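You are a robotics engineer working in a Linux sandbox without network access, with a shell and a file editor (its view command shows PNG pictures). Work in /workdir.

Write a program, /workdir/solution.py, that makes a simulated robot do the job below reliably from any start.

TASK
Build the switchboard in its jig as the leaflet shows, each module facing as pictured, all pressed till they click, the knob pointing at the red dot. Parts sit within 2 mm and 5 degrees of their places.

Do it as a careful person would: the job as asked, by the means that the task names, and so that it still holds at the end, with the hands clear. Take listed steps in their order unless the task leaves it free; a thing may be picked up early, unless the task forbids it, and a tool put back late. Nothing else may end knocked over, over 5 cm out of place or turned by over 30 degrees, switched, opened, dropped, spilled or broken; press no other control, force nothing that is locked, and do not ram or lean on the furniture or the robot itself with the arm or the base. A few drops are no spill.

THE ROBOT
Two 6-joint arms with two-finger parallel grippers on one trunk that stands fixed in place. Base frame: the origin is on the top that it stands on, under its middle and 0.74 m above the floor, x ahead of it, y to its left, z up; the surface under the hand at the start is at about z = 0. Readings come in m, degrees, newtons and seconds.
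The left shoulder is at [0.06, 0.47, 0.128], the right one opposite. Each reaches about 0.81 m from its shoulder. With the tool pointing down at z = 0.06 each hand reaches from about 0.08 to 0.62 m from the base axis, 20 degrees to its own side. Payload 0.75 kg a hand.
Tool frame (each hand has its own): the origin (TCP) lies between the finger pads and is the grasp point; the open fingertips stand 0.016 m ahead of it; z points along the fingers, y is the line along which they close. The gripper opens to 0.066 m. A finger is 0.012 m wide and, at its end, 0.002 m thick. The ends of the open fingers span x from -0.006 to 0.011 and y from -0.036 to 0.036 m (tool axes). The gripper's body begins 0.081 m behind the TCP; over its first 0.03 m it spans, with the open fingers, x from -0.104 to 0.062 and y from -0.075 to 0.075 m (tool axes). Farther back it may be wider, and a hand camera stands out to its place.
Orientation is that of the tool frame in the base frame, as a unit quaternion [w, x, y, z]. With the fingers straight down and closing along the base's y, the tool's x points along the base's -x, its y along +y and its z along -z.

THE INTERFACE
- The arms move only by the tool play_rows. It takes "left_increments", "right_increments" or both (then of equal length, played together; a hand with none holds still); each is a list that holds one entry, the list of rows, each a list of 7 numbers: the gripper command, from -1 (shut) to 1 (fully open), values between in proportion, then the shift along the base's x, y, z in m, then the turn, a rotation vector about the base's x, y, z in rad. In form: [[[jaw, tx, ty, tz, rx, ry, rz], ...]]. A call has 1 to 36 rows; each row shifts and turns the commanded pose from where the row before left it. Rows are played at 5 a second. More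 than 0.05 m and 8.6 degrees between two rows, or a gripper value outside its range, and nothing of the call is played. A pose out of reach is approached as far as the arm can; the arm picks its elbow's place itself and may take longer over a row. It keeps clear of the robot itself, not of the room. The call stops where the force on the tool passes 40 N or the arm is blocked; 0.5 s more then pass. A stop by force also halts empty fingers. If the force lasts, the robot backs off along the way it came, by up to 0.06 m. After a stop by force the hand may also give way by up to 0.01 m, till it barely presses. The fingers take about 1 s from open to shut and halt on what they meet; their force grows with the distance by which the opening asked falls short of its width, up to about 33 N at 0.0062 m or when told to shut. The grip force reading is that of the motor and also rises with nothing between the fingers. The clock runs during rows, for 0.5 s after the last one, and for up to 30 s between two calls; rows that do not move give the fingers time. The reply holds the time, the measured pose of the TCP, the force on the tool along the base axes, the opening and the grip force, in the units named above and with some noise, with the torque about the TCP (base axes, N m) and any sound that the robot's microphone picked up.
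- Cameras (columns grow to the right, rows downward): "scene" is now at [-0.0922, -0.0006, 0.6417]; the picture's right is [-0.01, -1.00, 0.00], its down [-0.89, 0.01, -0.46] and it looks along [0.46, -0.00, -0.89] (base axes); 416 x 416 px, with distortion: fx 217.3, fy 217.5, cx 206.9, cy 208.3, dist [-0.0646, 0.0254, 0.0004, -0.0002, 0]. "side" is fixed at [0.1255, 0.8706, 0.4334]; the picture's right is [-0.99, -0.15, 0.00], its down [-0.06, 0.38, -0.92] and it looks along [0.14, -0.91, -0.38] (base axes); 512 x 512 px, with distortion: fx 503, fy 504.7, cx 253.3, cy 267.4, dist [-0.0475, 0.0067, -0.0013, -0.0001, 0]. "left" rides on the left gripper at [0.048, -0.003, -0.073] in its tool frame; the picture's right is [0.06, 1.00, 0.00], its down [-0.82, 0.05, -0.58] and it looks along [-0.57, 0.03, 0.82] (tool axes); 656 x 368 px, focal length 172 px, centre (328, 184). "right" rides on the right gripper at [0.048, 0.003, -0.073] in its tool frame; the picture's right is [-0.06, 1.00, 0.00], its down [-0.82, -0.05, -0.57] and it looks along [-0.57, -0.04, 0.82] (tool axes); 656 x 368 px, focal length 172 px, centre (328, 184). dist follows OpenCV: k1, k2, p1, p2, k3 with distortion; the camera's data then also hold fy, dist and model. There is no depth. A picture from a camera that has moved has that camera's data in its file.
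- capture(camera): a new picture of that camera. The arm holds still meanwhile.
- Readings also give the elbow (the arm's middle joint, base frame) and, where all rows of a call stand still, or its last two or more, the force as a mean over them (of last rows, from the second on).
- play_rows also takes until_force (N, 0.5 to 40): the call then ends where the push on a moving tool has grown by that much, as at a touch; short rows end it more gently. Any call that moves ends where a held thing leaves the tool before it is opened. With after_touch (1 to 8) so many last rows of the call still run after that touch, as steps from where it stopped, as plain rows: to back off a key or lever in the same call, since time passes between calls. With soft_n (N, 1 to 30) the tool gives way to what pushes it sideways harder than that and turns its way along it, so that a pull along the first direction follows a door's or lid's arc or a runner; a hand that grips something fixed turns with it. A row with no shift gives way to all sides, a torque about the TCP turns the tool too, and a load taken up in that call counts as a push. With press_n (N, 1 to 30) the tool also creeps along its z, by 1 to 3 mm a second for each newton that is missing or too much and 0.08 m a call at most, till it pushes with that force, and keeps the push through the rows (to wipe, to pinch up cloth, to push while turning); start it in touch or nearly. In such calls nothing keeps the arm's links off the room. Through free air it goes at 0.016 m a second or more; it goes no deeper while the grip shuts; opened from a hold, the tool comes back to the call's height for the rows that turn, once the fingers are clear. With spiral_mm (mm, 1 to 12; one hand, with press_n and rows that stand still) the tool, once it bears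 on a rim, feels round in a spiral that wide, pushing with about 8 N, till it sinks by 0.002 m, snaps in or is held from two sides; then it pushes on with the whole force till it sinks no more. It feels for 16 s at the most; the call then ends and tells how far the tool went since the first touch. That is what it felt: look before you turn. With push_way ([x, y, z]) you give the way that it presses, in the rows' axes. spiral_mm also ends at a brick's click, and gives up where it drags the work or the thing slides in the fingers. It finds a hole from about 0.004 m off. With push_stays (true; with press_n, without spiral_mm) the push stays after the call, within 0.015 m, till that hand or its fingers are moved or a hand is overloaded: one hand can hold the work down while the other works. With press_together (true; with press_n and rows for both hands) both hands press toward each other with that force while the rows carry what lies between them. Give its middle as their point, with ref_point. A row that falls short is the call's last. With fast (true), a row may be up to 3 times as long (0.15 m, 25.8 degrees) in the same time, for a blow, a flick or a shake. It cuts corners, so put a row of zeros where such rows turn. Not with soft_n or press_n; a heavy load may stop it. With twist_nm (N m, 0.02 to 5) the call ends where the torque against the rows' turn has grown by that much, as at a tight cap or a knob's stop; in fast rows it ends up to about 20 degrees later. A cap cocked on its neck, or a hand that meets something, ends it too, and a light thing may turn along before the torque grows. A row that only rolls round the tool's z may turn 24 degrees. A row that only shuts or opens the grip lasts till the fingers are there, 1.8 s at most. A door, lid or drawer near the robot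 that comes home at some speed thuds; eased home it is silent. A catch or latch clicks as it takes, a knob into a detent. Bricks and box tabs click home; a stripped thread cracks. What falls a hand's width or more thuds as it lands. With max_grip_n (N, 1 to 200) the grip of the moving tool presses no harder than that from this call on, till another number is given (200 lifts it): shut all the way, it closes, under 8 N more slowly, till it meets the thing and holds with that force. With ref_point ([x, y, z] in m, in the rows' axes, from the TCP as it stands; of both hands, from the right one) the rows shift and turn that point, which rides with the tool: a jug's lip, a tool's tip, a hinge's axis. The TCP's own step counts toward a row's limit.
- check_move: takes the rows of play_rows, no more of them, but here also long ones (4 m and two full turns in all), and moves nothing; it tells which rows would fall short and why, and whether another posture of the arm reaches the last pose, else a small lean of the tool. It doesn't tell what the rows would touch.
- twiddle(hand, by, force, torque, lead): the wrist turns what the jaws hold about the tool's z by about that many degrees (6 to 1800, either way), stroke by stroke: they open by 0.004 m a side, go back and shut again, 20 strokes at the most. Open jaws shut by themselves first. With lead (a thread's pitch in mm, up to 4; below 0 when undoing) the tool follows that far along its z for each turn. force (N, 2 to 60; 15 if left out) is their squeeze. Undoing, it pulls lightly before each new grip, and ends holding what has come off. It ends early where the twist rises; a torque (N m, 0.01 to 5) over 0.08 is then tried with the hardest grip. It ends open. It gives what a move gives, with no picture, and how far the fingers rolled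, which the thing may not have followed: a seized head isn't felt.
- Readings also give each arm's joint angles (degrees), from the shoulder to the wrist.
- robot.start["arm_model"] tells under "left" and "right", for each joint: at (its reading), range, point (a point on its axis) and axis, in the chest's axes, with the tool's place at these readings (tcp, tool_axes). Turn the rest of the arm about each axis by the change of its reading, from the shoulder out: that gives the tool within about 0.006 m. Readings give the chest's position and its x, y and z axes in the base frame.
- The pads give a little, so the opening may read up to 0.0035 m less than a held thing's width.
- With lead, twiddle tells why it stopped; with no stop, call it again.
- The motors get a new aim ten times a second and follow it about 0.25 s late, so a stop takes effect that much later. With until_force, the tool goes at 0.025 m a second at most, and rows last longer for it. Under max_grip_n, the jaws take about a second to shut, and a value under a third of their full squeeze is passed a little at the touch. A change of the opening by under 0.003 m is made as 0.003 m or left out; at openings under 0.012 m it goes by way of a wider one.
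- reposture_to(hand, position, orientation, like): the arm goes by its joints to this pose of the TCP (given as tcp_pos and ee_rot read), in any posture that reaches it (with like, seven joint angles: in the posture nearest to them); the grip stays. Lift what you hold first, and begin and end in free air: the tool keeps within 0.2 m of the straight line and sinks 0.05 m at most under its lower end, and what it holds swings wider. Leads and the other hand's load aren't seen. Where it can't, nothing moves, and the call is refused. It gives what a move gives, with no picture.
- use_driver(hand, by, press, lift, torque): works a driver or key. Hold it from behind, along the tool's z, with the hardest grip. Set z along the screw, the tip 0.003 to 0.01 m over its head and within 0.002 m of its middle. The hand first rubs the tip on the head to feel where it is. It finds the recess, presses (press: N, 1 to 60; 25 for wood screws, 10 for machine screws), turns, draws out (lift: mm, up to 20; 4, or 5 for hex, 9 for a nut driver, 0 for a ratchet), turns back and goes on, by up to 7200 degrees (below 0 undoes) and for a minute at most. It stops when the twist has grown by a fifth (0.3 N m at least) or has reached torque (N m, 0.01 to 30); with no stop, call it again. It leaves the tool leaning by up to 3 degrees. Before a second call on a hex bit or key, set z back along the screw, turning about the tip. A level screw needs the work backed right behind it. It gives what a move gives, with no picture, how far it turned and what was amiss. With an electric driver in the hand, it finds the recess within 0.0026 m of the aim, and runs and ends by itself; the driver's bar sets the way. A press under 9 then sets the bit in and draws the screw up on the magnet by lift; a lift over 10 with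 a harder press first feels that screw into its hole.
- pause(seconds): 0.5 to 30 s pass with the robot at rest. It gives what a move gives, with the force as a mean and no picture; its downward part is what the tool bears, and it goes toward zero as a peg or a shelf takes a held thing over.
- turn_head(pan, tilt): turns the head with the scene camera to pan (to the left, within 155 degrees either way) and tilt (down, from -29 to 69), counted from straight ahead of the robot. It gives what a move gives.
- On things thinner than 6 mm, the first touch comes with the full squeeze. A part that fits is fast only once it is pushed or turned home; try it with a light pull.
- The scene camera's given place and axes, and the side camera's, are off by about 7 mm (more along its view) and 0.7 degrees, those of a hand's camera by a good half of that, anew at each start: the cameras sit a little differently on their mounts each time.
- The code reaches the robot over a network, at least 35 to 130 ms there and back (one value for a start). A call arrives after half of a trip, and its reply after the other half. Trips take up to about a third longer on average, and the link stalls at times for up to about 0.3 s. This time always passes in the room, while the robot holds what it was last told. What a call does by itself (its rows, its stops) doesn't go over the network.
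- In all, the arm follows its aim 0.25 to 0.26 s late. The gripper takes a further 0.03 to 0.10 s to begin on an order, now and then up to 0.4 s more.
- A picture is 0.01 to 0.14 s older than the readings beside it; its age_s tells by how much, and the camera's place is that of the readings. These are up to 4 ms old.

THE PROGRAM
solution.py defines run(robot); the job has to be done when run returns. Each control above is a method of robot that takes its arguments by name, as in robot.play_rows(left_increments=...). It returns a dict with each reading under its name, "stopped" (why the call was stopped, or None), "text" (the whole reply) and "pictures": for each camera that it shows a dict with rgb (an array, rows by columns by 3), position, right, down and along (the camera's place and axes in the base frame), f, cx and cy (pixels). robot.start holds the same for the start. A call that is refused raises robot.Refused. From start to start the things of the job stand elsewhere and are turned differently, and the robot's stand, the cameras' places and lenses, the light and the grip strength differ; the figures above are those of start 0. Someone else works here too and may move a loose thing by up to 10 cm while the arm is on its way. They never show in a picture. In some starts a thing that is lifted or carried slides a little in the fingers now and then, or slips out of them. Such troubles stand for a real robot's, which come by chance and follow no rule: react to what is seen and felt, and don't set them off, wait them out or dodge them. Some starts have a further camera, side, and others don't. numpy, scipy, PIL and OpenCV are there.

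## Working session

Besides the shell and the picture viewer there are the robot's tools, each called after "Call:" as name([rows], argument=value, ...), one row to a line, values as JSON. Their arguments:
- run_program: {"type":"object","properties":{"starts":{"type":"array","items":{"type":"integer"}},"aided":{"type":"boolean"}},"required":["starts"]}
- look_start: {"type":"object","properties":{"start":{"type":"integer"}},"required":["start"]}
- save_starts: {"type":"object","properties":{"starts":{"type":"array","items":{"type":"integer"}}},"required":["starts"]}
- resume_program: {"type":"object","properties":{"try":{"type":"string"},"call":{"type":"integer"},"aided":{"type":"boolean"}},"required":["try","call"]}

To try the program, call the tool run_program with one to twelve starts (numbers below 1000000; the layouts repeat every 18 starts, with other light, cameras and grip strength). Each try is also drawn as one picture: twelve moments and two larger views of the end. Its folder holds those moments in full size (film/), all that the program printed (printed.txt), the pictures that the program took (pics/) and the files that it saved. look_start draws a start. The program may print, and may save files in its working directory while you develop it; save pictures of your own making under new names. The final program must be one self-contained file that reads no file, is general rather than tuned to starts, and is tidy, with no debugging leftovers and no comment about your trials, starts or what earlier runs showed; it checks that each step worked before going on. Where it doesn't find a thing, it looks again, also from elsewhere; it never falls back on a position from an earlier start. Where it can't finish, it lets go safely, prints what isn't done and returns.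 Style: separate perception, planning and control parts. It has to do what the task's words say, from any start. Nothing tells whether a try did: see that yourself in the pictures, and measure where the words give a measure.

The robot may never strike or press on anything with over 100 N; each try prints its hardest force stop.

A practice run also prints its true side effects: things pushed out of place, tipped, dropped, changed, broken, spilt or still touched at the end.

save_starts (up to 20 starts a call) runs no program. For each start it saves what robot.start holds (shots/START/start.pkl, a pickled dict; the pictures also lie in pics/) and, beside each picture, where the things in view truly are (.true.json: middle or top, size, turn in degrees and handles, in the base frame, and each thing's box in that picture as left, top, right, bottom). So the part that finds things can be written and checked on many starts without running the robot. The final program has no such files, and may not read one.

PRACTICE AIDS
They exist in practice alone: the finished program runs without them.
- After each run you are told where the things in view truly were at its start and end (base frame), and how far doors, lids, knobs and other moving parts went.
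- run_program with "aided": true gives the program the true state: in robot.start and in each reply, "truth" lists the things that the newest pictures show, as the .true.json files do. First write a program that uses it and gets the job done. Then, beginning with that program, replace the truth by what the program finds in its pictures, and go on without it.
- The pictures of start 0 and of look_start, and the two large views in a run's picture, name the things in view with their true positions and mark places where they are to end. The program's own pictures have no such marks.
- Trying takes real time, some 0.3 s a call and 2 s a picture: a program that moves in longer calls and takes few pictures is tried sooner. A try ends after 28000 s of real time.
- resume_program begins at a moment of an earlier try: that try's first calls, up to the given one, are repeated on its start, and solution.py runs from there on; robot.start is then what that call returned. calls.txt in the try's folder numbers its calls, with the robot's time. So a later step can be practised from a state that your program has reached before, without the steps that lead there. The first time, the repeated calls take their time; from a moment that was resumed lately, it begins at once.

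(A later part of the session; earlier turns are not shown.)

```bash
cd /workdir && cat src/g2_bench.py && sed -n 1,250p src/i_job.py
```

```text
# ======================================================================================
# Planning: what is known of the bench
# ======================================================================================

class Speck:
    """A place where a thing of one of some kinds may lie."""

    def __init__(self, place, kinds, score):
        self.middle, self.kinds, self.score = place * (1, 1, 0), kinds, score

    @property
    def hull(self):
        return disc(self.middle[:2] / MM, 70, (0, 38), "white", 8)


class Bench:
    """The fixtures, the jig with what is fitted in it, the loose parts, and the specks not yet looked at."""

    def __init__(self, arms):
        self.arms = arms
        self.fixtures = [disc((0, 0), 116, (0, 55), "dark", 8), beam((0, 0, 0.03), (-0.25, 0, 0.55), 70)]
        for arm in arms:
            x, y = arm.chain.shoulder[:2] / MM
            self.fixtures += [disc((x, y), 230, (0, 25), "dark", 8), disc((x, y), 145, (0, 85), "dark", 8),
                              disc((x, y), 115, (0, 165), "dark", 8), box((x - 220, x), (y - 75, y + 75), (0, 65), "dark")]
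        self.jig, self.board_shape, self.board_prisms = None, SHAPES["jig"], []
        self.places = np.zeros((0, 3))
        self.loose, self.fitted, self.specks = [], [], []

    def set_jig(self, jig, leaflet):
        """Takes the jig with its y axis towards the leaflet, which is the way the board is read."""
        away = carry(inverse(jig.frame), leaflet[:3, 3])[1] < 0
        self.jig = Part("jig", jig.frame @ flat_pose(0, 0, 0, np.pi * away))
        width = span(LEAFLET_SIZE[0] + 20)
        self.fixtures.append(Prism(rectangle(width, (-5, 200)), rectangle(width, (140, 170)), (0, 275), "white", frame=leaflet))
        self.board_prisms = [box(span(JIG_SIZE[0]), span(JIG_SIZE[1]), (0, JIG_SIZE[2]), "wood", frame=self.jig.frame),
                             box(span(232), span(96), (0, STOP_TOP), "wood", frame=self.jig.frame)]

    def add_fitted(self, part, seat):
        self.loose.remove(part)
        self.fitted.append(Part(part.kind, seat))
        self.board_prisms.append(self.fitted[-1].hull)
        to_jig = inverse(self.jig.frame)
        self.board_shape = Shape([prism.placed(to_jig @ each.frame)
                                  for each in [self.jig] + self.fitted for prism in each.shape.prisms], 3.0)

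    def forget(self, part):
        """Gives up a part's pose, keeping its place as the first to look at."""
        if part in self.loose:
            self.loose.remove(part)
            self.specks.append(Speck(part.middle, MODULE_KINDS if part.kind in MODULE_KINDS else (part.kind,), 2.0))

    def missing(self):
        """The kinds of which not all parts are accounted for."""
        known = [part.kind for part in self.loose + self.fitted]
        wanted = [step[0] for step in STEPS]
        return {kind for kind in wanted if known.count(kind) < wanted.count(kind)}

    def clicks_owed(self):
        """How many latches, of the fitted parts and of the next one, are not heard to hold. The grid has none."""
        return len(self.fitted) - sum(arm.clicks - arm.pops for arm in self.arms)

    def on_board(self, part):
        return self.jig.hull.distance(part.middle * (1, 1, 0) + 0.01 * Z) < 0

    def solids(self, without=None):
        """Shapes and poses of the known things, as a camera would see them."""
        return [part.solid for part in [self.jig] + self.fitted + self.loose if part is not without]

    def cover(self):
        """Prisms round everything known."""
        return (self.fixtures + self.board_prisms + [part.hull for part in self.loose]
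                + [prism for arm in self.arms if arm.parked for prism in arm.prisms()])

    def room(self, arm, without=None, at_board=False):
        missing = self.missing()
        parts = [part for part in self.loose if part is not without]
        board = self.board_prisms + [part.hull for part in parts if self.on_board(part)]
        things = ([part for part in parts if not self.on_board(part)]
                  + [speck for speck in self.specks if speck.score > 0.3 and missing & set(speck.kinds)])
        prisms = (self.fixtures + [thing.hull for thing in things]
                  + [prism for other in self.arms if other is not arm and other.parked for prism in other.prisms()])
        return Room(arm, prisms, board) if at_board else Room(arm, prisms + board)
# ======================================================================================
# Control: taking the hands about the bench
# ======================================================================================

class Driver:
    """Moves one arm at a time along clear routes, the other one parked."""

    def __init__(self, bench):
        self.bench = bench

    def travel(self, arm, goal, opening=None):
        for other in self.bench.arms:
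            if other is not arm:
                self.park(other)
        self._drive(arm, goal, arm.jaw if opening is None else opening)

    def park(self, arm):
        if not arm.parked:
            self._drive(arm, pose(arm.chain.shoulder * (1, 1, 0) + (0.25, 0, 0.26), DOWN), arm.jaw)
            arm.parked = True

    def back_off(self, arm, way, distance):
        arm.go(shifted(arm.tool, way * distance), stride=12 * MM)

    def _drive(self, arm, goal, opening):
        load = part_balls(arm.part.shape, inverse(arm.grasp.tool)) if arm.part else None
        path = self.bench.room(arm, arm.part).route(goal, max(opening, arm.opening), load)
        if path is None:
            raise Mishap("no clear way")
        arm.jaw, arm.parked = opening, False
        arm.follow_joints(path, rest=1)


# ======================================================================================
# Control: looking for things
# ======================================================================================

HEAD_POSES = ((0, 62), (-25, 55), (25, 55), (0, 48), (0, 69))
TIME_ALLOWED = 2400.0


class Scout:
    """Takes pictures and keeps the bench's knowledge up to date with them."""

    def __init__(self, robot, bench, driver):
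        self.robot, self.bench, self.driver = robot, bench, driver
        self.examined = []

    def find_jig(self):
        for head in HEAD_POSES:
            view = self._scene(*head)
            jig = find_large(view, "jig", (0.28, 0, 0), 0.35)
            leaflet = find_leaflet(view, jig.frame) if jig else None
            if leaflet is not None:
                self.bench.set_jig(jig, leaflet)
                self.bench.places = self._take_in(view).table_places(0.03)
                return
        raise Unfinished("the jig and its leaflet were not found")

    def calibrate(self, arm):
        """Learns how the arm and its camera differ from their readings, by views of the jig."""
        jig, best_mount = self.bench.jig, 0.0
        for tool in calibration_poses(self.bench.room(arm), jig.frame):
            self.driver.travel(arm, tool, FULL_OPENING)
            picture = arm.capture()
            if not arm.model.sightings and best_mount < 0.9:
                mount, agreement = find_mount(picture, arm.stated_mount, arm.opening)
                if agreement > best_mount:
                    arm.mount, best_mount = mount, agreement
                if best_mount < 0.7:
                    continue
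            view = arm.view(picture)
            fit = find_jig_closely(view, jig.frame, rough=len(arm.model.sightings) < 2)
            if fit.agreement > 0.7:
                doubt = np.linalg.inv(fit.information + np.linalg.inv(spread(0.05, 20 * DEG))) + spread(0.6 * MM, 0.25 * DEG)
                arm.model.learn(arm.joints, inverse(arm.tool) @ fit.frame, jig.frame, doubt)

    def take_stock(self):
        """Looks closely at the specks, as long as they may be parts that are missing."""
        while self._inspect_next(self.bench.missing(), 0.2):
            pass

    def find(self, kind):
        """A loose part of a kind: the nearest known one, or else one that further looks turn up."""
        searches, self.examined = self._searches(), []
        while max(arm.clock for arm in self.bench.arms) < TIME_ALLOWED:
            parts = [part for part in self.bench.loose if part.kind == kind]
            if parts:
                return min(parts, key=lambda part: length(part.middle - self.bench.jig.middle))
            if not self._inspect_next({kind}, 0.1) and not next(searches, False):
                raise Unfinished(f"the {kind} was not found")
        raise Unfinished("the job has taken too long")

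    def track(self, arm, part, reach):
        """Looks at a part before the hand. Tells whether it is much as it was thought to be."""
        doubt = spread(4 * MM + reach / 2, 1.5 * DEG, 6 * DEG, 5 * MM)
        seen = refit(arm.look(), Part(part.kind, settled(part.frame)), doubt, reach, self.bench.solids(part))
        if seen is None:
            self.bench.forget(part)
            raise Mishap(f"the {part.kind} is not where it was")
        change = difference(seen.frame, part.frame)
        as_thought = seen.kind == part.kind and length(change[:3]) < 15 * MM and length(change[3:]) < 12 * DEG
        part.kind, part.frame = seen.kind, seen.frame
        return as_thought

    def check_hold(self, arm, view, others):
        """Measures how the part sits in the fingers."""
        part = arm.part
        part.frame = arm.tool @ inverse(arm.grasp.tool)
        seen = refit_held(view, part, arm.tool, others) if arm.has_hold else None
        if seen is None:
            arm.grasp = Grasp(arm.grasp.tool, arm.grasp.width, arm.grasp.opening, ())
            raise Mishap(f"the {part.kind} is not in the fingers as it should be")
        part.frame = seen.frame
        arm.grasp = grasp_as_held(part.kind, inverse(part.frame) @ arm.tool)

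    def sight(self, arm, board):
        """Looks at the board and at any held part. Gives the board's pose as this picture has it."""
        view = arm.look()
        if arm.part:
            self.check_hold(arm, view, [(self.bench.board_shape, board)])
        return self._fit_board(view, board, arm.part)

    def sight_laid(self, arm, part, board):
        """Measures how a part lies on the board."""
        view = arm.look()
        board = self._fit_board(view, board, None)
        as_seen = board @ inverse(self.bench.jig.frame)
        seen = refit(view, Part(part.kind, as_seen @ part.frame), spread(1 * MM, 1.5 * DEG, height=4 * MM), 7 * MM,
                     [(self.bench.board_shape, board)])
        if seen is None:
            self.bench.forget(part)
            raise Mishap(f"the {part.kind} is not seen on the board")
        part.kind, part.frame = seen.kind, inverse(as_seen) @ seen.frame

    def _fit_board(self, view, board, held):
        as_seen = board @ inverse(self.bench.jig.frame)
        others = [part.solid if part is held else (part.shape, as_seen @ part.frame)
                  for part in self.bench.loose if part is held or self.bench.on_board(part)]
        fit = fit_edges(view, self.bench.board_shape, board, spread(4 * MM, 1 * DEG), others, (9, 6, 4, 2))
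        if fit.agreement < 0.5:
            raise Mishap("the board is not seen clearly")
        return fit.frame

    def _scene(self, pan, tilt):
        for arm in self.bench.arms:
            self.driver.park(arm)
        self.robot.turn_head(pan=pan, tilt=tilt)
        return View(self.robot.capture(camera="scene")["pictures"]["scene"])

    def _take_in(self, view):
        """Notes the large parts and the specks in a view of the whole table."""
        for kind in sorted(self.bench.missing() & {"grid", "plate"}):
            part = find_large(view, kind, (0.25, 0, 0), 0.55)
            self.bench.loose += [part] if part else []
        top = TopView(view, self.bench.cover())
        self.bench.specks, self.examined = [speck for speck in self.bench.specks if speck.score > 1], []
        self._note_specks(top)
        return top

    def _note_specks(self, top):
        """Adds the specks that are neither known parts, nor examined, nor noted more clearly already."""
        settled_places = self.examined + [part.middle for part in self.bench.loose if part.shape.radius < 0.05]
        for kinds, specks in ((MODULE_KINDS, top.light_specks()), (("knob",), top.dark_specks())):
            for score, place in specks:
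                twins = [speck for speck in self.bench.specks if speck.kinds == kinds and length(speck.middle - place) < 0.035]
                if all(length((other - place)[:2]) > 0.028 for other in settled_places) and all(
                        twin.score < score for twin in twins):
                    self.bench.specks = [speck for speck in self.bench.specks if speck not in twins]
                    self.bench.specks.append(Speck(place, kinds, min(score, 1.0)))

    def _searches(self):
        """Ever wider ways of turning up specks."""
        for head in HEAD_POSES[:3]:
            self._take_in(self._scene(*head))
            yield True
        for part in [part for part in self.bench.loose if part.kind in MODULE_KINDS]:
            self.bench.forget(part)
        yield True
        spots = []
        for place in sorted(self.bench.places, key=lambda place: length(place - self.bench.jig.middle)):
            spots += [place] if all(length(place - spot) > 0.14 for spot in spots) else []
        for spot in spots:
            self.bench.specks.append(Speck(spot, tuple(self.bench.missing()), 0.15))
            yield True

    def _inspect_next(self, kinds, least_score):
        """Looks at the likeliest speck that may be of these kinds. Tells whether there was one."""
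        specks = [speck for speck in self.bench.specks if kinds & set(speck.kinds) and speck.score > least_score]
        if not specks:
            return False
        active = [arm.tool[:3, 3] for arm in self.bench.arms if not arm.parked] or [self.bench.jig.middle]
        speck = max(specks, key=lambda speck: min(speck.score, 0.4) + (speck.score > 1) - 0.3 * length(speck.middle - active[0]))
        look = look_pose([self.bench.room(arm) for arm in self.bench.arms], speck.middle)
        try:
            if look is not None:
                self.driver.travel(*look, FULL_OPENING)
        finally:
            self.bench.specks.remove(speck)
            self.examined.append(speck.middle)
        if look is not None:
            self._examine(look[0].look(), speck)
        return True

    def _examine(self, view, speck):
        """Recognises what lies at and round a speck in a hand camera's view."""
        for kind in sorted(self.bench.missing() & set(speck.kinds) & {"grid", "plate"}):
            part = recognise(view, [kind], speck.middle, 0.13, self.bench.solids())
            self.bench.loose += [part] if part else []
        low, high = speck.middle[:2] - 0.2, speck.middle[:2] + 0.2
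        top = TopView(view, self.bench.cover(), low, high)
        for kinds, found in ((MODULE_KINDS, top.light_specks()), (("knob",), top.dark_specks())):
            for _, place in sorted(found, key=lambda each: -each[0]):
                taken = any(part.hull.distance(place + 0.01 * Z) < 5 * MM for part in self.bench.loose)
                if length(place - speck.middle) < 0.06 and not taken and self.bench.missing() & set(kinds):
                    part = recognise(view, kinds, place, 0.02, self.bench.solids())
                    if part:
                        self.bench.loose.append(part)
                        self.bench.specks = [other for other in self.bench.specks if other.score > 1
                                             or length((other.middle - part.middle)[:2]) > 0.03]
        self._note_specks(TopView(view, self.bench.cover(), low, high))


# ======================================================================================
# Control: handling the parts
# ======================================================================================

HARDEST_PUSH, HARDEST_READING = 30.0, 29.0
AIM_OFFSETS = np.array([(0, 0, 0), (0, 0, -1.5), (1.2, 0, -1), (-1.2, 0, -1), (0, 1.2, 0), (0, -1.2, 0)]) * MM


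class Fitter:
    """Picks parts up, puts them down, and seats them."""

    def __init__(self, bench, driver, scout):
        self.bench, self.driver, self.scout = bench, driver, scout

    def pick(self, arm, part, grasp):
        """Takes the part, unless it turns out to lie otherwise than the grasp was planned for."""
        self.driver.travel(arm, part.frame @ grasp.tool @ pose(-STANDOFF * Z), grasp.opening)
        if not self.scout.track(arm, part, 21 * MM):
            return
        arm.go(part.frame @ grasp.tool @ pose(-22 * MM * Z), stride=12 * MM, rest=1)
        if not self.scout.track(arm, part, 7 * MM):
            self.driver.back_off(arm, -arm.tool[:3, 2], STANDOFF / 2)
            return
        arm.go(part.frame @ grasp.tool, stride=4 * MM, rest=1)
        arm.set_jaw(0)
        if abs(arm.opening - grasp.width) > 5 * MM:
            arm.set_jaw(grasp.opening)
```

```bash
cd /workdir && sed -n 250,463p src/i_job.py && cat src/e_track.py
```

```text
            arm.set_jaw(grasp.opening)
            raise Mishap(f"the fingers missed the {part.kind}")
        arm.part, arm.grasp = part, grasp.as_taken(inverse(part.frame) @ arm.tool)
        arm.go(self.bench.room(arm).raised(arm.tool, LIFT), stride=10 * MM, rest=1)
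        self.scout.check_hold(arm, arm.look(), self.bench.solids(part))

    def put_down(self, arm, frame):
        """Lowers the held part at a resting pose until the table bears it, and lets go."""
        part = arm.part
        self.driver.travel(arm, self.bench.room(arm).raised(frame @ arm.grasp.tool, LIFT))
        if not arm.has_hold:
            raise Mishap(f"the {part.kind} has left the fingers")
        arm.go(shifted(frame @ arm.grasp.tool, 10 * MM * Z), stride=7 * MM)
        start = arm.tool
        for drop in np.arange(3, 28, 3) * MM:
            arm.follow([shifted(start, (1.5 * MM - drop) * Z), shifted(start, -drop * Z)], free=False)
            if arm.tool[2, 3] - (start[2, 3] - drop) > 2.2 * MM:
                break
        part.frame = settled(arm.tool @ inverse(arm.grasp.tool))
        arm.follow([arm.tool], free=False)
        self._let_go(arm, arm.grasp.opening)
        self.driver.back_off(arm, -arm.tool[:3, 2], STANDOFF)

    def seat(self, arm, seat):
        """Leads the held part into its seat and pushes it home, as far as the fingers can go with it."""
        part, board = arm.part, self.bench.jig.frame
        in_board = inverse(board) @ seat
        self.driver.travel(arm, self.bench.room(arm).raised(seat @ arm.grasp.tool, CARRYING_HEIGHT - seat[2, 3]))
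        board = self._enter(arm, in_board, board)
        if part.kind != "plate":
            self._push(arm, board @ in_board @ arm.grasp.tool, 3 if part.kind == "grid" else HARDEST_PUSH)
        part.frame = seat
        self._let_go(arm, arm.opening + (4 if part.kind == "plate" else 10) * MM)
        self.driver.back_off(arm, Z, LIFT)
        if part.kind == "grid" or self.bench.clicks_owed() > 0:
            self.scout.sight_laid(arm, part, board)

    def secure(self, part, seat):
        """Makes sure that a part that lies in its seat is home, and that all parts before it still are."""
        earlier = sorted(self.bench.fitted[1:], key=lambda other: length(other.middle - part.middle), reverse=part.kind == "plate")
        for others, owed in ((earlier, 1), ([part, part] + earlier, 0)):
            for other in others:
                if self.bench.clicks_owed() > owed:
                    arm = self._press(other.kind, seat if other is part else other.frame)
        if self.bench.clicks_owed() > 0:
            self.scout.sight_laid(arm, part, self.bench.jig.frame)
            raise Mishap(f"the {part.kind} does not click home")
        self.bench.add_fitted(part, seat)

    def _enter(self, arm, in_board, board):
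        """Tries until the held part is well into its seat. Gives the board's pose as last seen."""
        part, entry = arm.part, ENTRIES[arm.part.kind]
        board = self._sight_held(arm, board)
        _, way = entry.best_way(self.bench.room(arm, part, at_board=True), board @ in_board, arm.grasp)
        for offset in AIM_OFFSETS:
            aimed = in_board @ shifted(way, offset)
            for _ in range(3):
                arm.go(board @ aimed[0] @ arm.grasp.tool, stride=8 * MM)
                arm.go(board @ aimed[1] @ arm.grasp.tool, stride=4 * MM, rest=1)
                board = self._sight_held(arm, board)
                if length(difference(board @ aimed[1], part.frame)[:3]) < 4 * MM:
                    break
            tools = board @ aimed @ arm.grasp.tool
            if part.kind == "knob":
                for tool in tools[2:]:
                    arm.nudge(tool)
            else:
                for tool in tools[2:Entry.FREE_KEYS]:
                    arm.go(tool, stride=2.5 * MM)
                arm.follow(tools[Entry.FREE_KEYS:], rest=1, free=False)
            board = self._sight_held(arm, board)
            if entry.has_entered(inverse(board @ in_board) @ part.frame):
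                return board
            arm.go(shifted(arm.tool, (way[1] - way[-1])[2, 3] * Z), stride=4 * MM)
        raise Mishap(f"the {part.kind} does not enter its seat")

    def _sight_held(self, arm, board):
        """Looks at the held part and the board, and makes sure that the hold will still do."""
        kind, before = arm.part.kind, arm.grasp.tool
        board = self.scout.sight(arm, board)
        if not arm.grasp.seat_turns or length(difference(arm.grasp.tool, before)[3:]) > 30 * DEG:
            raise Mishap(f"the {kind} is not held fit for seating")
        return board

    @staticmethod
    def _push(arm, home, hardest):
        """Takes the tool down to its home pose and bears down ever harder, until a click or a force limit."""
        clicks = arm.clicks
        try:
            if arm.tool[2, 3] > home[2, 3] + 3 * MM:
                arm.go(shifted(home, 1 * MM * Z), stride=2.5 * MM, free=False)
            for force in np.arange(3, hardest + 1, 3):
                if arm.clicks > clicks or arm.force[2] > HARDEST_READING:
                    break
                arm.bear(home, [force - 1.5, force])
        except Mishap:
            if arm.tool[2, 3] > home[2, 3] + 4 * MM:
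                raise

    def _press(self, kind, seat):
        """Presses the part in a seat with the fingertips. Gives the arm that did it."""
        press = press_pose([self.bench.room(arm, at_board=True) for arm in self.bench.arms], kind, seat)
        if press is None:
            raise Mishap(f"the {kind} cannot be reached")
        arm, home, opening = press
        self.driver.travel(arm, self.bench.room(arm).raised(home, LIFT), opening)
        arm.go(shifted(home, 24 * MM * Z), stride=8 * MM, rest=2)
        home = self.scout.sight(arm, self.bench.jig.frame) @ inverse(self.bench.jig.frame) @ home
        arm.go(shifted(home, 10 * MM * Z), stride=5 * MM)
        self._push(arm, home, HARDEST_PUSH)
        self.driver.back_off(arm, Z, LIFT)
        return arm

    @staticmethod
    def _let_go(arm, opening):
        arm.part, arm.grasp = None, None
        arm.set_jaw(opening)


# ======================================================================================
# The job
# ======================================================================================

MOST_MOVES, MOST_MISHAPS = 12, 8


class Job:
    def __init__(self, robot):
        self.bench = Bench([Arm(robot, side) for side in ("left", "right")])
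        self.driver = Driver(self.bench)
        self.scout = Scout(robot, self.bench, self.driver)
        self.fitter = Fitter(self.bench, self.driver, self.scout)

    def build(self):
        self._persist(self.scout.find_jig)
        for arm in self.bench.arms:
            self._persist(self.scout.calibrate, arm)
        self._persist(self.scout.take_stock)
        for kind, x, z in STEPS:
            self._persist(self._fit, kind, self.bench.jig.frame @ pose((x * MM, 0, z * MM)))

    def stand_back(self):
        """Puts down what is still held and takes both hands clear."""
        for arm in self.bench.arms:
            with suppress(Unfinished):
                self._persist(lambda: arm.part and self._set_aside(arm), tries=3)
            with suppress(Unfinished):
                self._persist(self.driver.park, arm, tries=3)

    def _persist(self, action, *arguments, tries=MOST_MISHAPS):
        """Carries an action out, beginning it again after each mishap."""
        for _ in range(tries):
            try:
                return action(*arguments)
            except Mishap as mishap:
                print("Mishap:", mishap)
                with suppress(Mishap):
                    self._recover()
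        raise Unfinished("too many mishaps")

    def _fit(self, kind, seat):
        """Makes moves until one more part is fitted."""
        count = len(self.bench.fitted)
        for _ in range(MOST_MOVES):
            self._move(kind, seat)
            if len(self.bench.fitted) > count:
                return
        raise Mishap(f"the {kind} is not getting to its seat")

    def _move(self, kind, seat):
        """Takes a held part to its seat or to a place on the way, or secures one in its seat, or picks one up."""
        for arm in self.bench.arms:
            if arm.part:
                target = MovePlanner(self.bench, arm.part, seat).destination(arm, arm.grasp) if arm.part.kind == kind else None
                if target is None:
                    return self._set_aside(arm)
                if np.allclose(target[:3, 3], seat[:3, 3]):
                    return self.fitter.seat(arm, target)
                return self.fitter.put_down(arm, target)
        for part, turn_angle in product(self.bench.loose, SEAT_TURNS.get(kind, (0,))):
            if part.kind == kind and lies_in(part, seat @ flat_pose(0, 0, 0, turn_angle)):
                return self.fitter.secure(part, seat @ flat_pose(0, 0, 0, turn_angle))
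        part = self.scout.find(kind)
        choice = MovePlanner(self.bench, part, seat).first_grasp()
        if choice is None:
            self.bench.forget(part)
            self.scout.take_stock()
            raise Mishap(f"the {kind} cannot be taken as it lies")
        self.fitter.pick(choice[0], part, choice[1])

    def _set_aside(self, arm):
        target = MovePlanner(self.bench, arm.part, arm.tool).resting_pose(arm, arm.grasp)
        if target is None:
            raise Unfinished(f"there is no place for the {arm.part.kind}")
        self.fitter.put_down(arm, target)

    def _recover(self):
        """Notes a part that has left the fingers, and gets the working hand up and clear."""
        for arm in self.bench.arms:
            if arm.part and not arm.has_hold:
                arm.part.frame = arm.tool @ inverse(arm.grasp.tool)
                self.bench.forget(arm.part)
                arm.part, arm.grasp = None, None
            if not arm.parked and arm.tool[2, 3] < 0.11:
                arm.go(self.bench.room(arm).raised(arm.tool, min(0.12 - arm.tool[2, 3], 0.07)), stride=10 * MM)


def run(robot):
    job = Job(robot)
    try:
        job.build()
    except Unfinished as reason:
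        print("Not done:", ", ".join(step[0] for step in STEPS[len(job.bench.fitted):]), f"({reason})")
    job.stand_back()
def settled(frame):
    """The pose with its tilt taken out, if it is close to a resting pose."""
    up = frame[:3, :3] @ RESTS[rest_of(frame)][2]
    return pose(frame[:3, 3], turn(np.cross(up, Z)) @ frame[:3, :3]) if up[2] > np.cos(8 * DEG) else frame


def refit(view, part, doubt, reach, others=()):
    """The part as a view shows it within reach of where it was, its marks read anew; or None."""
    sight = unit(part.middle - view.eye)
    across = unit(np.cross(sight, view.frame[:3, 0]))
    best = Part(part.kind, part.frame, 0.6)
    for radius in np.arange(0, reach + 1e-6, 7 * MM):
        for angle in np.linspace(0, 2 * np.pi, 1 + int(radius / (1.2 * MM)), endpoint=False):
            guess = shifted(part.frame, radius * turn(sight * angle) @ across)
            for reaches in [(10, 7, 4, 3, 2)] if radius else [(4, 3, 2), (10, 7, 4, 3, 2)]:
                fit = fit_edges(view, part.shape, guess, doubt, others, reaches)
                if fit.agreement > 0.45:
                    best = max(best, judged(view, part.kind, fit, others), key=lambda each: each.score)
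        if best.score > 0.95:
            break
    if best.frame is part.frame:
        return None
    if best.frame[:3, 2] @ sight < -0.4:
        best = read_marks(view, best, others, loyalty=12)[0]
    fit = fit_edges(view, best.shape, best.frame, doubt, others, (3, 2))
    return Part(best.kind, fit.frame, fit.agreement) if fit.agreement > 0.52 else None


def refit_held(view, part, tool, others=()):
    """The part as a view shows it in the fingers, between which it can only slide and swing; or None.

    Its distance is hard to see there, so that is kept unless the part has plainly slipped.
    """
    pinch = tool @ PINCH
    rotation, lever = pinch[:3, :3], np.cross(part.frame[:3, 3] - pinch[:3, 3], np.eye(3))
    effect = np.block([[rotation, lever @ rotation], [np.zeros((3, 3)), rotation]])
    snug, loose = (effect @ np.diag(np.square(np.r_[shifts * MM, turns * DEG])) @ effect.T
                   for shifts, turns in np.array([[(0.8, 0.5, 0.1), (0.7, 1.2, 0.7)], [(3, 1.5, 3), (2, 4.5, 2)]]))
    best = fit_edges(view, part.shape, part.frame, snug, others, (3, 2, 2), shadowed=True)
    if best.agreement < 0.75 or length(difference(best.frame, part.frame)[:3]) > 1.5 * MM:
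        in_pinch, handicap = inverse(pinch) @ part.frame, 1.15
        for x, z, swing in sorted(product((0, -2.5, 2.5, -6, 6), (0, -4, 4, 8, 12), (0, -8, 8, -18, 18)), key=length):
            guess = pinch @ pose((x * MM, 0, z * MM), turn(Y * swing * DEG)) @ in_pinch
            fit = fit_edges(view, part.shape, guess, loose, others, (5, 3, 2), shadowed=True)
            if fit.evidence > max(best.evidence, 0) * handicap:
                best, handicap = fit, 1.04
            if best.agreement > 0.85:
                break
    return Part(part.kind, best.frame, best.agreement) if best.agreement > 0.52 else None


def find_jig_closely(view, guess, rough):
    """The best fit of the jig in a hand camera's view, from guesses round a pose."""
    doubt = spread(20 * MM, 5 * DEG) if rough else spread(8 * MM, 3 * DEG)
    best = Fit(guess)
    for radius in (0, 15 * MM, 30 * MM):
        for yaw in (0, 6 * DEG, -6 * DEG):
            for angle in np.arange(0, 360, 60 if radius else 360) * DEG:
                step = np.array([radius * np.cos(angle), radius * np.sin(angle), 0, 0, 0, yaw])
                fit = fit_edges(view, SHAPES["jig"], moved(guess, step), doubt, reaches=(12, 8, 5, 3, 2))
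                best = max(best, fit, key=lambda each: each.agreement)
                if best.agreement > 0.88:
                    return best
    return best
```

```bash
cd /workdir && cat src/e_search.py src/c_parts.py
```

```text
# ======================================================================================
# Perception: searching a picture for things by their paints
# ======================================================================================

class Part:
    """A thing on the bench: its kind, its pose and how well its last picture bore them out."""

    def __init__(self, kind, frame, score=0.0):
        self.kind, self.frame, self.score = kind, frame, score

    @property
    def shape(self):
        return SHAPES[self.kind]

    @property
    def middle(self):
        return carry(self.frame, self.shape.centre)

    @property
    def solid(self):
        return self.shape, self.frame

    @property
    def hull(self):
        return self.shape.hull.placed(self.frame)


def expected_tints(paint, lit):
    return np.where(np.asarray(lit)[..., None], LIT_TINTS[paint], SHADED_TINTS[paint])


def likeness(tints, paint, lit):
    """From 0 to 1, how well tints suit a paint; paint and lit may be arrays like the tints."""
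    return 1 / (1 + (np.sum(((tints - expected_tints(paint, lit)) / TINT_SPREADS[paint]) ** 2, axis=-1) / 5) ** 2)


def greenness(tints):
    """From 0 to 1, how surely tints are those of the table, whose sheen varies."""
    return np.clip((0.24 - tints[..., 0]) / 0.1, 0, 1) * np.clip((0.25 - tints[..., 1]) / 0.1, 0, 1)


def lattice(low, high, cell, height):
    """Points on a level plane, rows along x and columns along y."""
    xs, ys = (np.arange(a, b, cell) for a, b in zip(low, high))
    return np.stack(np.broadcast_arrays(xs[:, None], ys, height), axis=-1)


def sweep(view, kind, frames, reach, cell):
    """Slides a kind from each of these poses by up to reach in x and y; the best fits come first."""
    shape = SHAPES[kind]
    corners = np.array([carry(frame, shape.corners) for frame in frames]).reshape(-1, 3)
    height = np.percentile(corners[:, 2], 70)
    cast = view.eye + (corners - view.eye) * (height - view.eye[2]) / np.minimum(corners[:, 2:] - view.eye[2], -0.02)
    steps, rim = int(reach / cell) + 1, 3
    pad = (steps + rim) * cell
    points = lattice(cast.min(0)[:2] - pad, cast.max(0)[:2] + pad, cell, height)
    tints, seen = view.tints_at(points)
    inner = points[steps:-steps, steps:-steps]
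    rays = unit(inner.reshape(-1, 3) - view.eye)
    layers, found = {}, []
    not_table = np.float32(seen * (1 - greenness(tints)))
    for frame in frames:
        _, paint, upward = (a.reshape(inner.shape[:2]) for a in trace(view.eye, rays, [(shape, frame)]))
        covered = np.uint8(paint != TABLE)
        around = cv2.dilate(covered, np.ones((2 * rim + 1,) * 2)) - cv2.dilate(covered, np.ones((3, 3)))
        score = -0.5 * cv2.matchTemplate(not_table, np.float32(around), cv2.TM_CCORR)
        code = (2 * paint + (upward > 0.6)) * covered
        for key in np.unique(code[code > 0]):
            if key not in layers:
                layers[key] = np.float32(seen * (2 * likeness(tints, key // 2, key % 2 == 1) - 0.8))
            score += cv2.matchTemplate(layers[key], np.float32(code == key), cv2.TM_CCORR)
        best = np.unravel_index(score.argmax(), score.shape)
        found.append(Part(kind, shifted(frame, np.r_[np.subtract(best, steps) * cell, 0]), score[best] * cell ** 2))
    return sorted(found, key=lambda part: -part.score)


def paint_score(view, part, others=()):
    """The pixels that bear a part out less those against it, and how many it should cover."""
    corners = view.project(carry(part.frame, part.shape.corners))
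    low, high = np.clip([corners.min(0), corners.max(0) + 1], 0, view.hidden.shape[::-1]).astype(int)
    stride = 1 + int(np.prod(high - low) > 20000)
    pixels = np.stack(np.meshgrid(*(np.arange(a, b, stride) for a, b in zip(low, high))), axis=-1).reshape(-1, 2)
    pixels = pixels[view.shows(pixels)]
    if len(pixels) == 0:
        return 0.0, 0
    rays = view.rays(pixels)
    distance, paint, upward = trace(view.eye, rays, [part.solid])
    own = distance < trace(view.eye, rays, others)[0]
    if not own.any():
        return 0.0, 0
    tints, paint, lit = view.tints[pixels[own, 1], pixels[own, 0]], paint[own], upward[own] > 0.6
    cast = np.median(tints - expected_tints(paint, lit), axis=0)
    tints = tints - np.clip(cast, -0.5 * MOST_COLOUR_CAST, MOST_COLOUR_CAST)
    match = np.maximum(likeness(tints, paint, lit), 0.9 * likeness(tints, paint, ~lit))
    if (paint == WHITE).any():
        redness = np.clip((tints[:, 0] - np.median(tints[paint == WHITE, 0]) - 0.08) / 0.15, 0, 1)
        match = np.where(paint == RED, 1.7 * redness - 0.2, np.where(paint == WHITE, match - redness ** 2, match))
    return float(np.sum(2 * match - 1)) * stride ** 2, int(own.sum()) * stride ** 2


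def read_marks(view, part, others=(), loyalty=0.0):
    """Of the part's lookalikes, the one whose marks the view shows, and its lead in pixels."""
    options = [Part(kind, part.frame @ flat_pose(0, 0, 0, angle)) for kind, angle in lookalikes(part.kind)]
    for option in options:
        same = option.kind == part.kind and np.allclose(option.frame, part.frame)
        option.score = paint_score(view, option, others)[0] + loyalty * same
    options.sort(key=lambda option: -option.score)
    return options[0], options[0].score - options[1].score if len(options) > 1 else np.inf


def judged(view, kind, fit, others):
    """The part of a fit, scored by its edges and its paints."""
    votes, area = paint_score(view, Part(kind, fit.frame), others)
    return Part(kind, fit.frame, fit.agreement + 0.4 * votes / max(area, 1))


def rough_guesses(view, kinds, rests, place, reach):
    """The poses near a place in which parts of these kinds best match the paints in a view."""
    guesses = []
    for kind, rest in product(kinds, rests):
        big = SHAPES[kind].radius > 0.05
        level = rest in ("upright", "face down")
        yaws = np.arange(0, 181 if level and kind != "knob" else 360, 4 if big else 15) * DEG
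        cell = (4 if big else 1.2 if kind == "knob" else 2.5) * MM
        guesses += sweep(view, kind, resting(kind, rest, place, yaws), reach, cell)[:1 if len(kinds) > 1 else 3]
    return sorted(guesses, key=lambda part: -part.score)[:6]


def recognise(view, kinds, place, reach, others=()):
    """The part of one of these kinds that is best seen resting within reach of a place, or None."""
    best = Part(None, None, 0.8)
    usual = ("upright", "left side") if kinds[0] in MODULE_KINDS else ("upright",)
    fallen = ("near end", "face down") if kinds[0] in MODULE_KINDS else ("face down",) * (kinds[0] == "knob")
    for rests in (usual, fallen):
        for guess in rough_guesses(view, kinds, rests, place, reach):
            part = guess
            for reaches in ((6, 4, 3), (4, 3, 2)):
                part = read_marks(view, part, others)[0]
                fit = fit_edges(view, part.shape, part.frame, spread(4 * MM, 1 * DEG, 10 * DEG, 2 * MM), others, reaches)
                part.frame = fit.frame
            if fit.count > 12 and abs(part.middle[2] - guess.middle[2]) < 9 * MM:
                best = max(best, judged(view, part.kind, fit, others), key=lambda each: each.score)
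        if best.score > 1.05:
            break
    return best if best.kind else None


def find_large(view, kind, middle, reach):
    """The jig, grid or plate in a view from afar, standing on the table, or None."""
    rough = sweep(view, kind, resting(kind, "upright", middle, np.arange(0, 180, 4) * DEG), reach, 5 * MM)[0]
    yaws = yaw_of(rough.frame) + np.arange(-6, 7, 1.5) * DEG
    near = sweep(view, kind, resting(kind, "upright", rough.frame[:3, 3], yaws), 0.03, 2.5 * MM)[0]
    fit = fit_edges(view, near.shape, near.frame, spread(5 * MM, 0.3 * DEG, 3 * DEG, 0.5 * MM), reaches=(3, 2, 2))
    near.frame = flat_pose(*fit.frame[:2, 3], 0, yaw_of(fit.frame))
    return near if fit.agreement > 0.6 and near.score > 0 else None


def find_leaflet(view, jig):
    """The pose of the foot of the leaflet, y pointing away from the jig, which it faces; or None."""
    along = np.linspace(-0.2, 0.2, 15)
    sheet = np.r_[[(x, 0, 0.012) for x in along], [(x, 0, z) for x in (-0.203, 0.203) for z in (0.03, 0.06, 0.1)]]
    table = [(x, -0.012, 0) for x in along] + [(x, y, 0) for x in (-0.224, 0.224) for y in (0, 0.01, 0.02)]
    points = np.r_[carry(LEAFLET_LEAN, sheet), table]
    shifts = lattice((-0.3, 0.08), (0.3, 0.5), 8 * MM, 0).reshape(-1, 1, 3)
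    best, foot = 0.4, None
    for side in (0, np.pi):
        front = jig @ flat_pose(0, 0, 0, side)
        for yaw in np.arange(-18, 19, 3) * DEG:
            tints, seen = view.tints_at(carry(front, points @ turn(Z * yaw).T + shifts))
            green = greenness(tints)
            paper = (1 - green) * np.clip(0.6 + tints[..., 2], 0, 1)
            score = (np.mean((seen * paper)[:, :len(sheet)], axis=1) * np.mean((seen * green)[:, len(sheet):], axis=1))
            if score.max() > best:
                best, foot = score.max(), front @ flat_pose(*shifts[score.argmax(), 0], yaw)
    if foot is None:
        return None
    shape = Shape([box(span(LEAFLET_SIZE[0]), (0, 1), (0, LEAFLET_SIZE[1]), "white", frame=LEAFLET_LEAN)], 5.0)
    shape.keep_edges(shape.points[:, 2] < 0.1)
    fit = fit_edges(view, shape, foot, spread(15 * MM, 0.1 * DEG, 3 * DEG, 0.2 * MM), reaches=(6, 4, 3, 2))
    return fit.frame if fit.agreement > 0.5 else foot


class TopView:
    """A view laid out on the table, less what known prisms cover: where it is bare, what stands on it."""

    CELL = 3 * MM

    def __init__(self, view, known, low=(-0.25, -0.75), high=(0.75, 0.75)):
        self.points = lattice(low, high, self.CELL, 0.012)
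        tints, seen = view.tints_at(self.points)
        self.open = seen.copy()
        for prism in known:
            self.open[self.open] = ~prism.hides(view.eye, self.points[self.open], 6 * MM)
        self.bare = np.float32(seen * greenness(tints))
        patches = cv2.morphologyEx(np.uint8(cv2.blur(self.bare, (5, 5)) > 0.7), cv2.MORPH_OPEN, np.ones((9, 9)))
        self.table = np.zeros_like(patches)
        if patches.any():
            cv2.fillConvexPoly(self.table, cv2.convexHull(cv2.findNonZero(patches)), 1)
        ground = cv2.medianBlur(np.uint8(np.clip(128 + 100 * tints * self.open[..., None], 0, 255)), 35)
        contrast = tints - (ground - 128.0) / 100
        self.light = np.clip(contrast[..., 2] - 0.2, 0, 0.6) * (1 - self.bare) / 0.6
        self.dark = np.clip(contrast[..., 0] / 0.2, 0, 1) * np.clip(0.3 - contrast[..., 2] / 0.4, 0, 1)

    def _mean(self, layer, inner, outer):
        """The mean of a layer over the open ground in a ring round each cell."""
        count = int(outer / self.CELL)
        distance = np.hypot(*np.mgrid[-count:count + 1, -count:count + 1]) * self.CELL
        ring = np.float32((distance >= inner) & (distance <= outer))
        total, weight = (cv2.filter2D(np.float32(self.open * values), -1, ring) for values in (layer, 1))
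        return total / np.maximum(weight, (0.3 if inner else 0.7) * ring.sum())

    def _peaks(self, score, least):
        score = cv2.GaussianBlur(score * self.table, (0, 0), 1.5)
        peaks = np.argwhere((score == cv2.dilate(score, np.ones((19, 19)))) & (score > least))
        return [(float(score[i, j]), self.points[i, j] * (1, 1, 0)) for i, j in peaks]

    def table_places(self, spacing):
        """Evenly spaced places that lie well within the table."""
        inside = cv2.erode(self.table, np.ones((41, 41)), borderValue=0) > 0
        step = round(spacing / self.CELL)
        return self.points[::step, ::step][inside[::step, ::step]] * (1, 1, 0)

    def light_specks(self):
        """Scores and places of what may be modules."""
        return self._peaks(self._mean(self.light, 0, 0.018) * self._mean(self.bare, 0.04, 0.052) ** 2, 0.04)

    def dark_specks(self):
        """Scores and places of what may be the knob."""
        alone = (1 - np.minimum(8 * self._mean(self.light, 0, 0.03), 0.8)) * cv2.erode(self.table, np.ones((13, 13)))
        return self._peaks(self._mean(self.dark, 0, 0.012) * self._mean(self.bare, 0.021, 0.03) ** 2 * alone, 0.04)
# ======================================================================================
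# The parts, in mm, each standing on z = 0 and facing +y as in the leaflet
# ======================================================================================

PITCH, SLOT_DEPTH, DIVIDER = 23.0, 42.1, 2.8
GRID_SIZE, PLATE_SIZE, PLATE_WINDOW = (208.0, 73.5, 10.0), (218.0, 86.0, 9.0), (185.0, 46.7)
JIG_SIZE, RAIL_TOP, STOP_TOP = (269.0, 115.2, 10.5), 30.0, 36.8
MODULE_HEIGHT, MODULE_LENGTH, NARROW, WIDE = 30.0, 45.0, 22.2, 45.2
BODY_HEIGHT, BODY_LENGTH, CAP_OVERHANG = 18.0, 41.0, 1.3
KNOB_WIDTH, KNOB_HEIGHT, SHAFT_TOP = 25.0, 13.5, 38.0
LEAFLET_SIZE, LEAFLET_LEAN = (420.0, 300.0), pose(rotation=turn(X * -28 * DEG))
FINGER_TIP, FINGER_MIDDLE, FOOT_SHADOW = 16.0, 3.4, 0.6
FULL_OPENING = 66 * MM
PINCH = pose((FINGER_MIDDLE * MM, 0, FINGER_TIP * MM))


def frame_prisms(size, window, paint):
    zs = (FOOT_SHADOW, size[2])
    return ([box(span(size[0]), (s * window[1] / 2, s * size[1] / 2), zs, paint) for s in (1, -1)]
            + [box((s * window[0] / 2, s * size[0] / 2), span(window[1]), zs, paint) for s in (1, -1)])


def grid_prisms():
    dividers = [box(np.add(span(DIVIDER), k * PITCH), span(SLOT_DEPTH), (FOOT_SHADOW, GRID_SIZE[2]), "grey")
                for k in (-3, -2, -1, 0, 2)]
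    return frame_prisms(GRID_SIZE, (8 * PITCH - DIVIDER, SLOT_DEPTH), "grey") + dividers


def jig_prisms():
    prisms = [box(span(JIG_SIZE[0]), span(JIG_SIZE[1]), (2.5, JIG_SIZE[2]), "wood", 1.2)]
    for s in (1, -1):
        prisms.append(box(span(230), (s * 23.5, s * 48.0), (JIG_SIZE[2], RAIL_TOP + 0.7), "wood", 1.2))
        for t in (1, -1):
            prisms.append(box((t * 104.6, t * 115.7), (s * 24, s * 47.7), (RAIL_TOP + 0.7, STOP_TOP), "blue", 2))
            prisms.append(box((t * 85.1, t * 104.6), (s * 37.3, s * 47.7), (RAIL_TOP + 0.7, STOP_TOP), "blue", 2))
    return prisms


def module_prisms(width):
    return [box(span(width), span(MODULE_LENGTH), (BODY_HEIGHT, MODULE_HEIGHT), "white", 0.6),
            box(span(width - 2 * CAP_OVERHANG), span(BODY_LENGTH), (0, BODY_HEIGHT), "dark", 0.7)]


def printed_dot(centre, diameter, paint):
    return disc(centre, diameter, (MODULE_HEIGHT, MODULE_HEIGHT + 0.1), paint)


def make_shapes():
    paddle = pose((0, 0, 32.4 * MM), turn(X * 5.4 * DEG))
    scale = [printed_dot((17.5 * np.sin(k * np.pi / 3), 17.5 * np.cos(k * np.pi / 3)), 1.4 + 0.45 * k, "dark")
             for k in range(1, 5)]
    return {
        "jig": Shape(jig_prisms(), 3.0),
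        "grid": Shape(grid_prisms(), 3.0),
        "plate": Shape(frame_prisms(PLATE_SIZE, PLATE_WINDOW, "cream"), 3.0),
        "pilot": Shape(module_prisms(NARROW) + [box(span(13.4), span(29.6), (30, 32.2), "red", 0.5)], 1.5),
        "rocker": Shape(module_prisms(NARROW) + [
            box(span(17.1), span(38.2), (-4, 0), "white", 0.3, paddle),
            box(span(11.9), (11.2, 17.1), (0, 0.1), "red", 0, paddle)], 1.5),
        "regulator": Shape(module_prisms(WIDE) + scale + [
            disc((0, 0), 5.6, (MODULE_HEIGHT, SHAFT_TOP), "dark", 12),
            printed_dot((0, 17.5), 4.5, "red")], 1.5),
        "outlet": Shape(module_prisms(WIDE) + [
            printed_dot((0, 12), 8, "dark"),
            printed_dot((9.6, -9.2), 5.6, "dark"), printed_dot((-9.6, -9.2), 5.6, "dark")], 1.5),
        "knob": Shape([disc((0, 0), KNOB_WIDTH, (0, KNOB_HEIGHT), "dark", 32, 0.8),
                       box(span(2.6), (1.0, 11.6), (KNOB_HEIGHT, KNOB_HEIGHT + 0.4), "white")], 1.0),
    }


def finger_prisms(opening):
    """The wedges of both fingers in the tool frame."""
    half = opening / 2 / MM
    return [Prism(rectangle((-16.6, 16.0), (s * (half + 4.2), s * (half + 21.2))),
                  rectangle((-1.5, 8.3), (s * half, s * (half + 1.7))), (-25, FINGER_TIP), "finger")
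            for s in (1, -1)]


def knuckle_prisms(opening):
    """The thick roots of the fingers, which fill much of a hand camera's picture."""
    half = opening / 2 / MM
    return [Prism(rectangle((-30, 25), (s * (half + 6), s * (half + 70))),
                  rectangle((-16.6, 19), (s * (half + 3), s * (half + 70))), (-66, -22), "finger")
            for s in (1, -1)]


SHAPES = make_shapes()
NARROW_KINDS, WIDE_KINDS = ("rocker", "pilot"), ("outlet", "regulator")
MODULE_KINDS = NARROW_KINDS + WIDE_KINDS
RESTS = {"upright": np.eye(3), "left side": turn(Y * 85 * DEG), "right side": turn(Y * -85 * DEG),
         "near end": turn(X * 85 * DEG), "far end": turn(X * -85 * DEG), "face down": turn(Y * np.pi)}


def resting(kind, rest, places, yaws):
    """The poses of a part that rests with its middle over the given places (x, y, z of its support)."""
    shape, rotation = SHAPES[kind], RESTS[rest]
    lift = np.r_[-(rotation @ shape.centre)[:2], -(shape.corners @ rotation[2]).min()]
    return pose(places, turn(np.multiply.outer(yaws, Z))) @ pose(lift, rotation)


def rest_of(frame):
    """The name of the resting pose that is nearest to a pose."""
    return max(RESTS, key=lambda rest: RESTS[rest][2] @ frame[2, :3])


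def lookalikes(kind):
    """The kinds, each with a turn about z, that share their outline with a kind."""
    if kind in WIDE_KINDS:
        return [(other, quarter * np.pi / 2) for other in WIDE_KINDS for quarter in range(4)]
    if kind in NARROW_KINDS:
        return [("pilot", 0), ("rocker", 0), ("rocker", np.pi)]
    return [(kind, 0), (kind, np.pi)] if kind == "grid" else [(kind, 0)]
```

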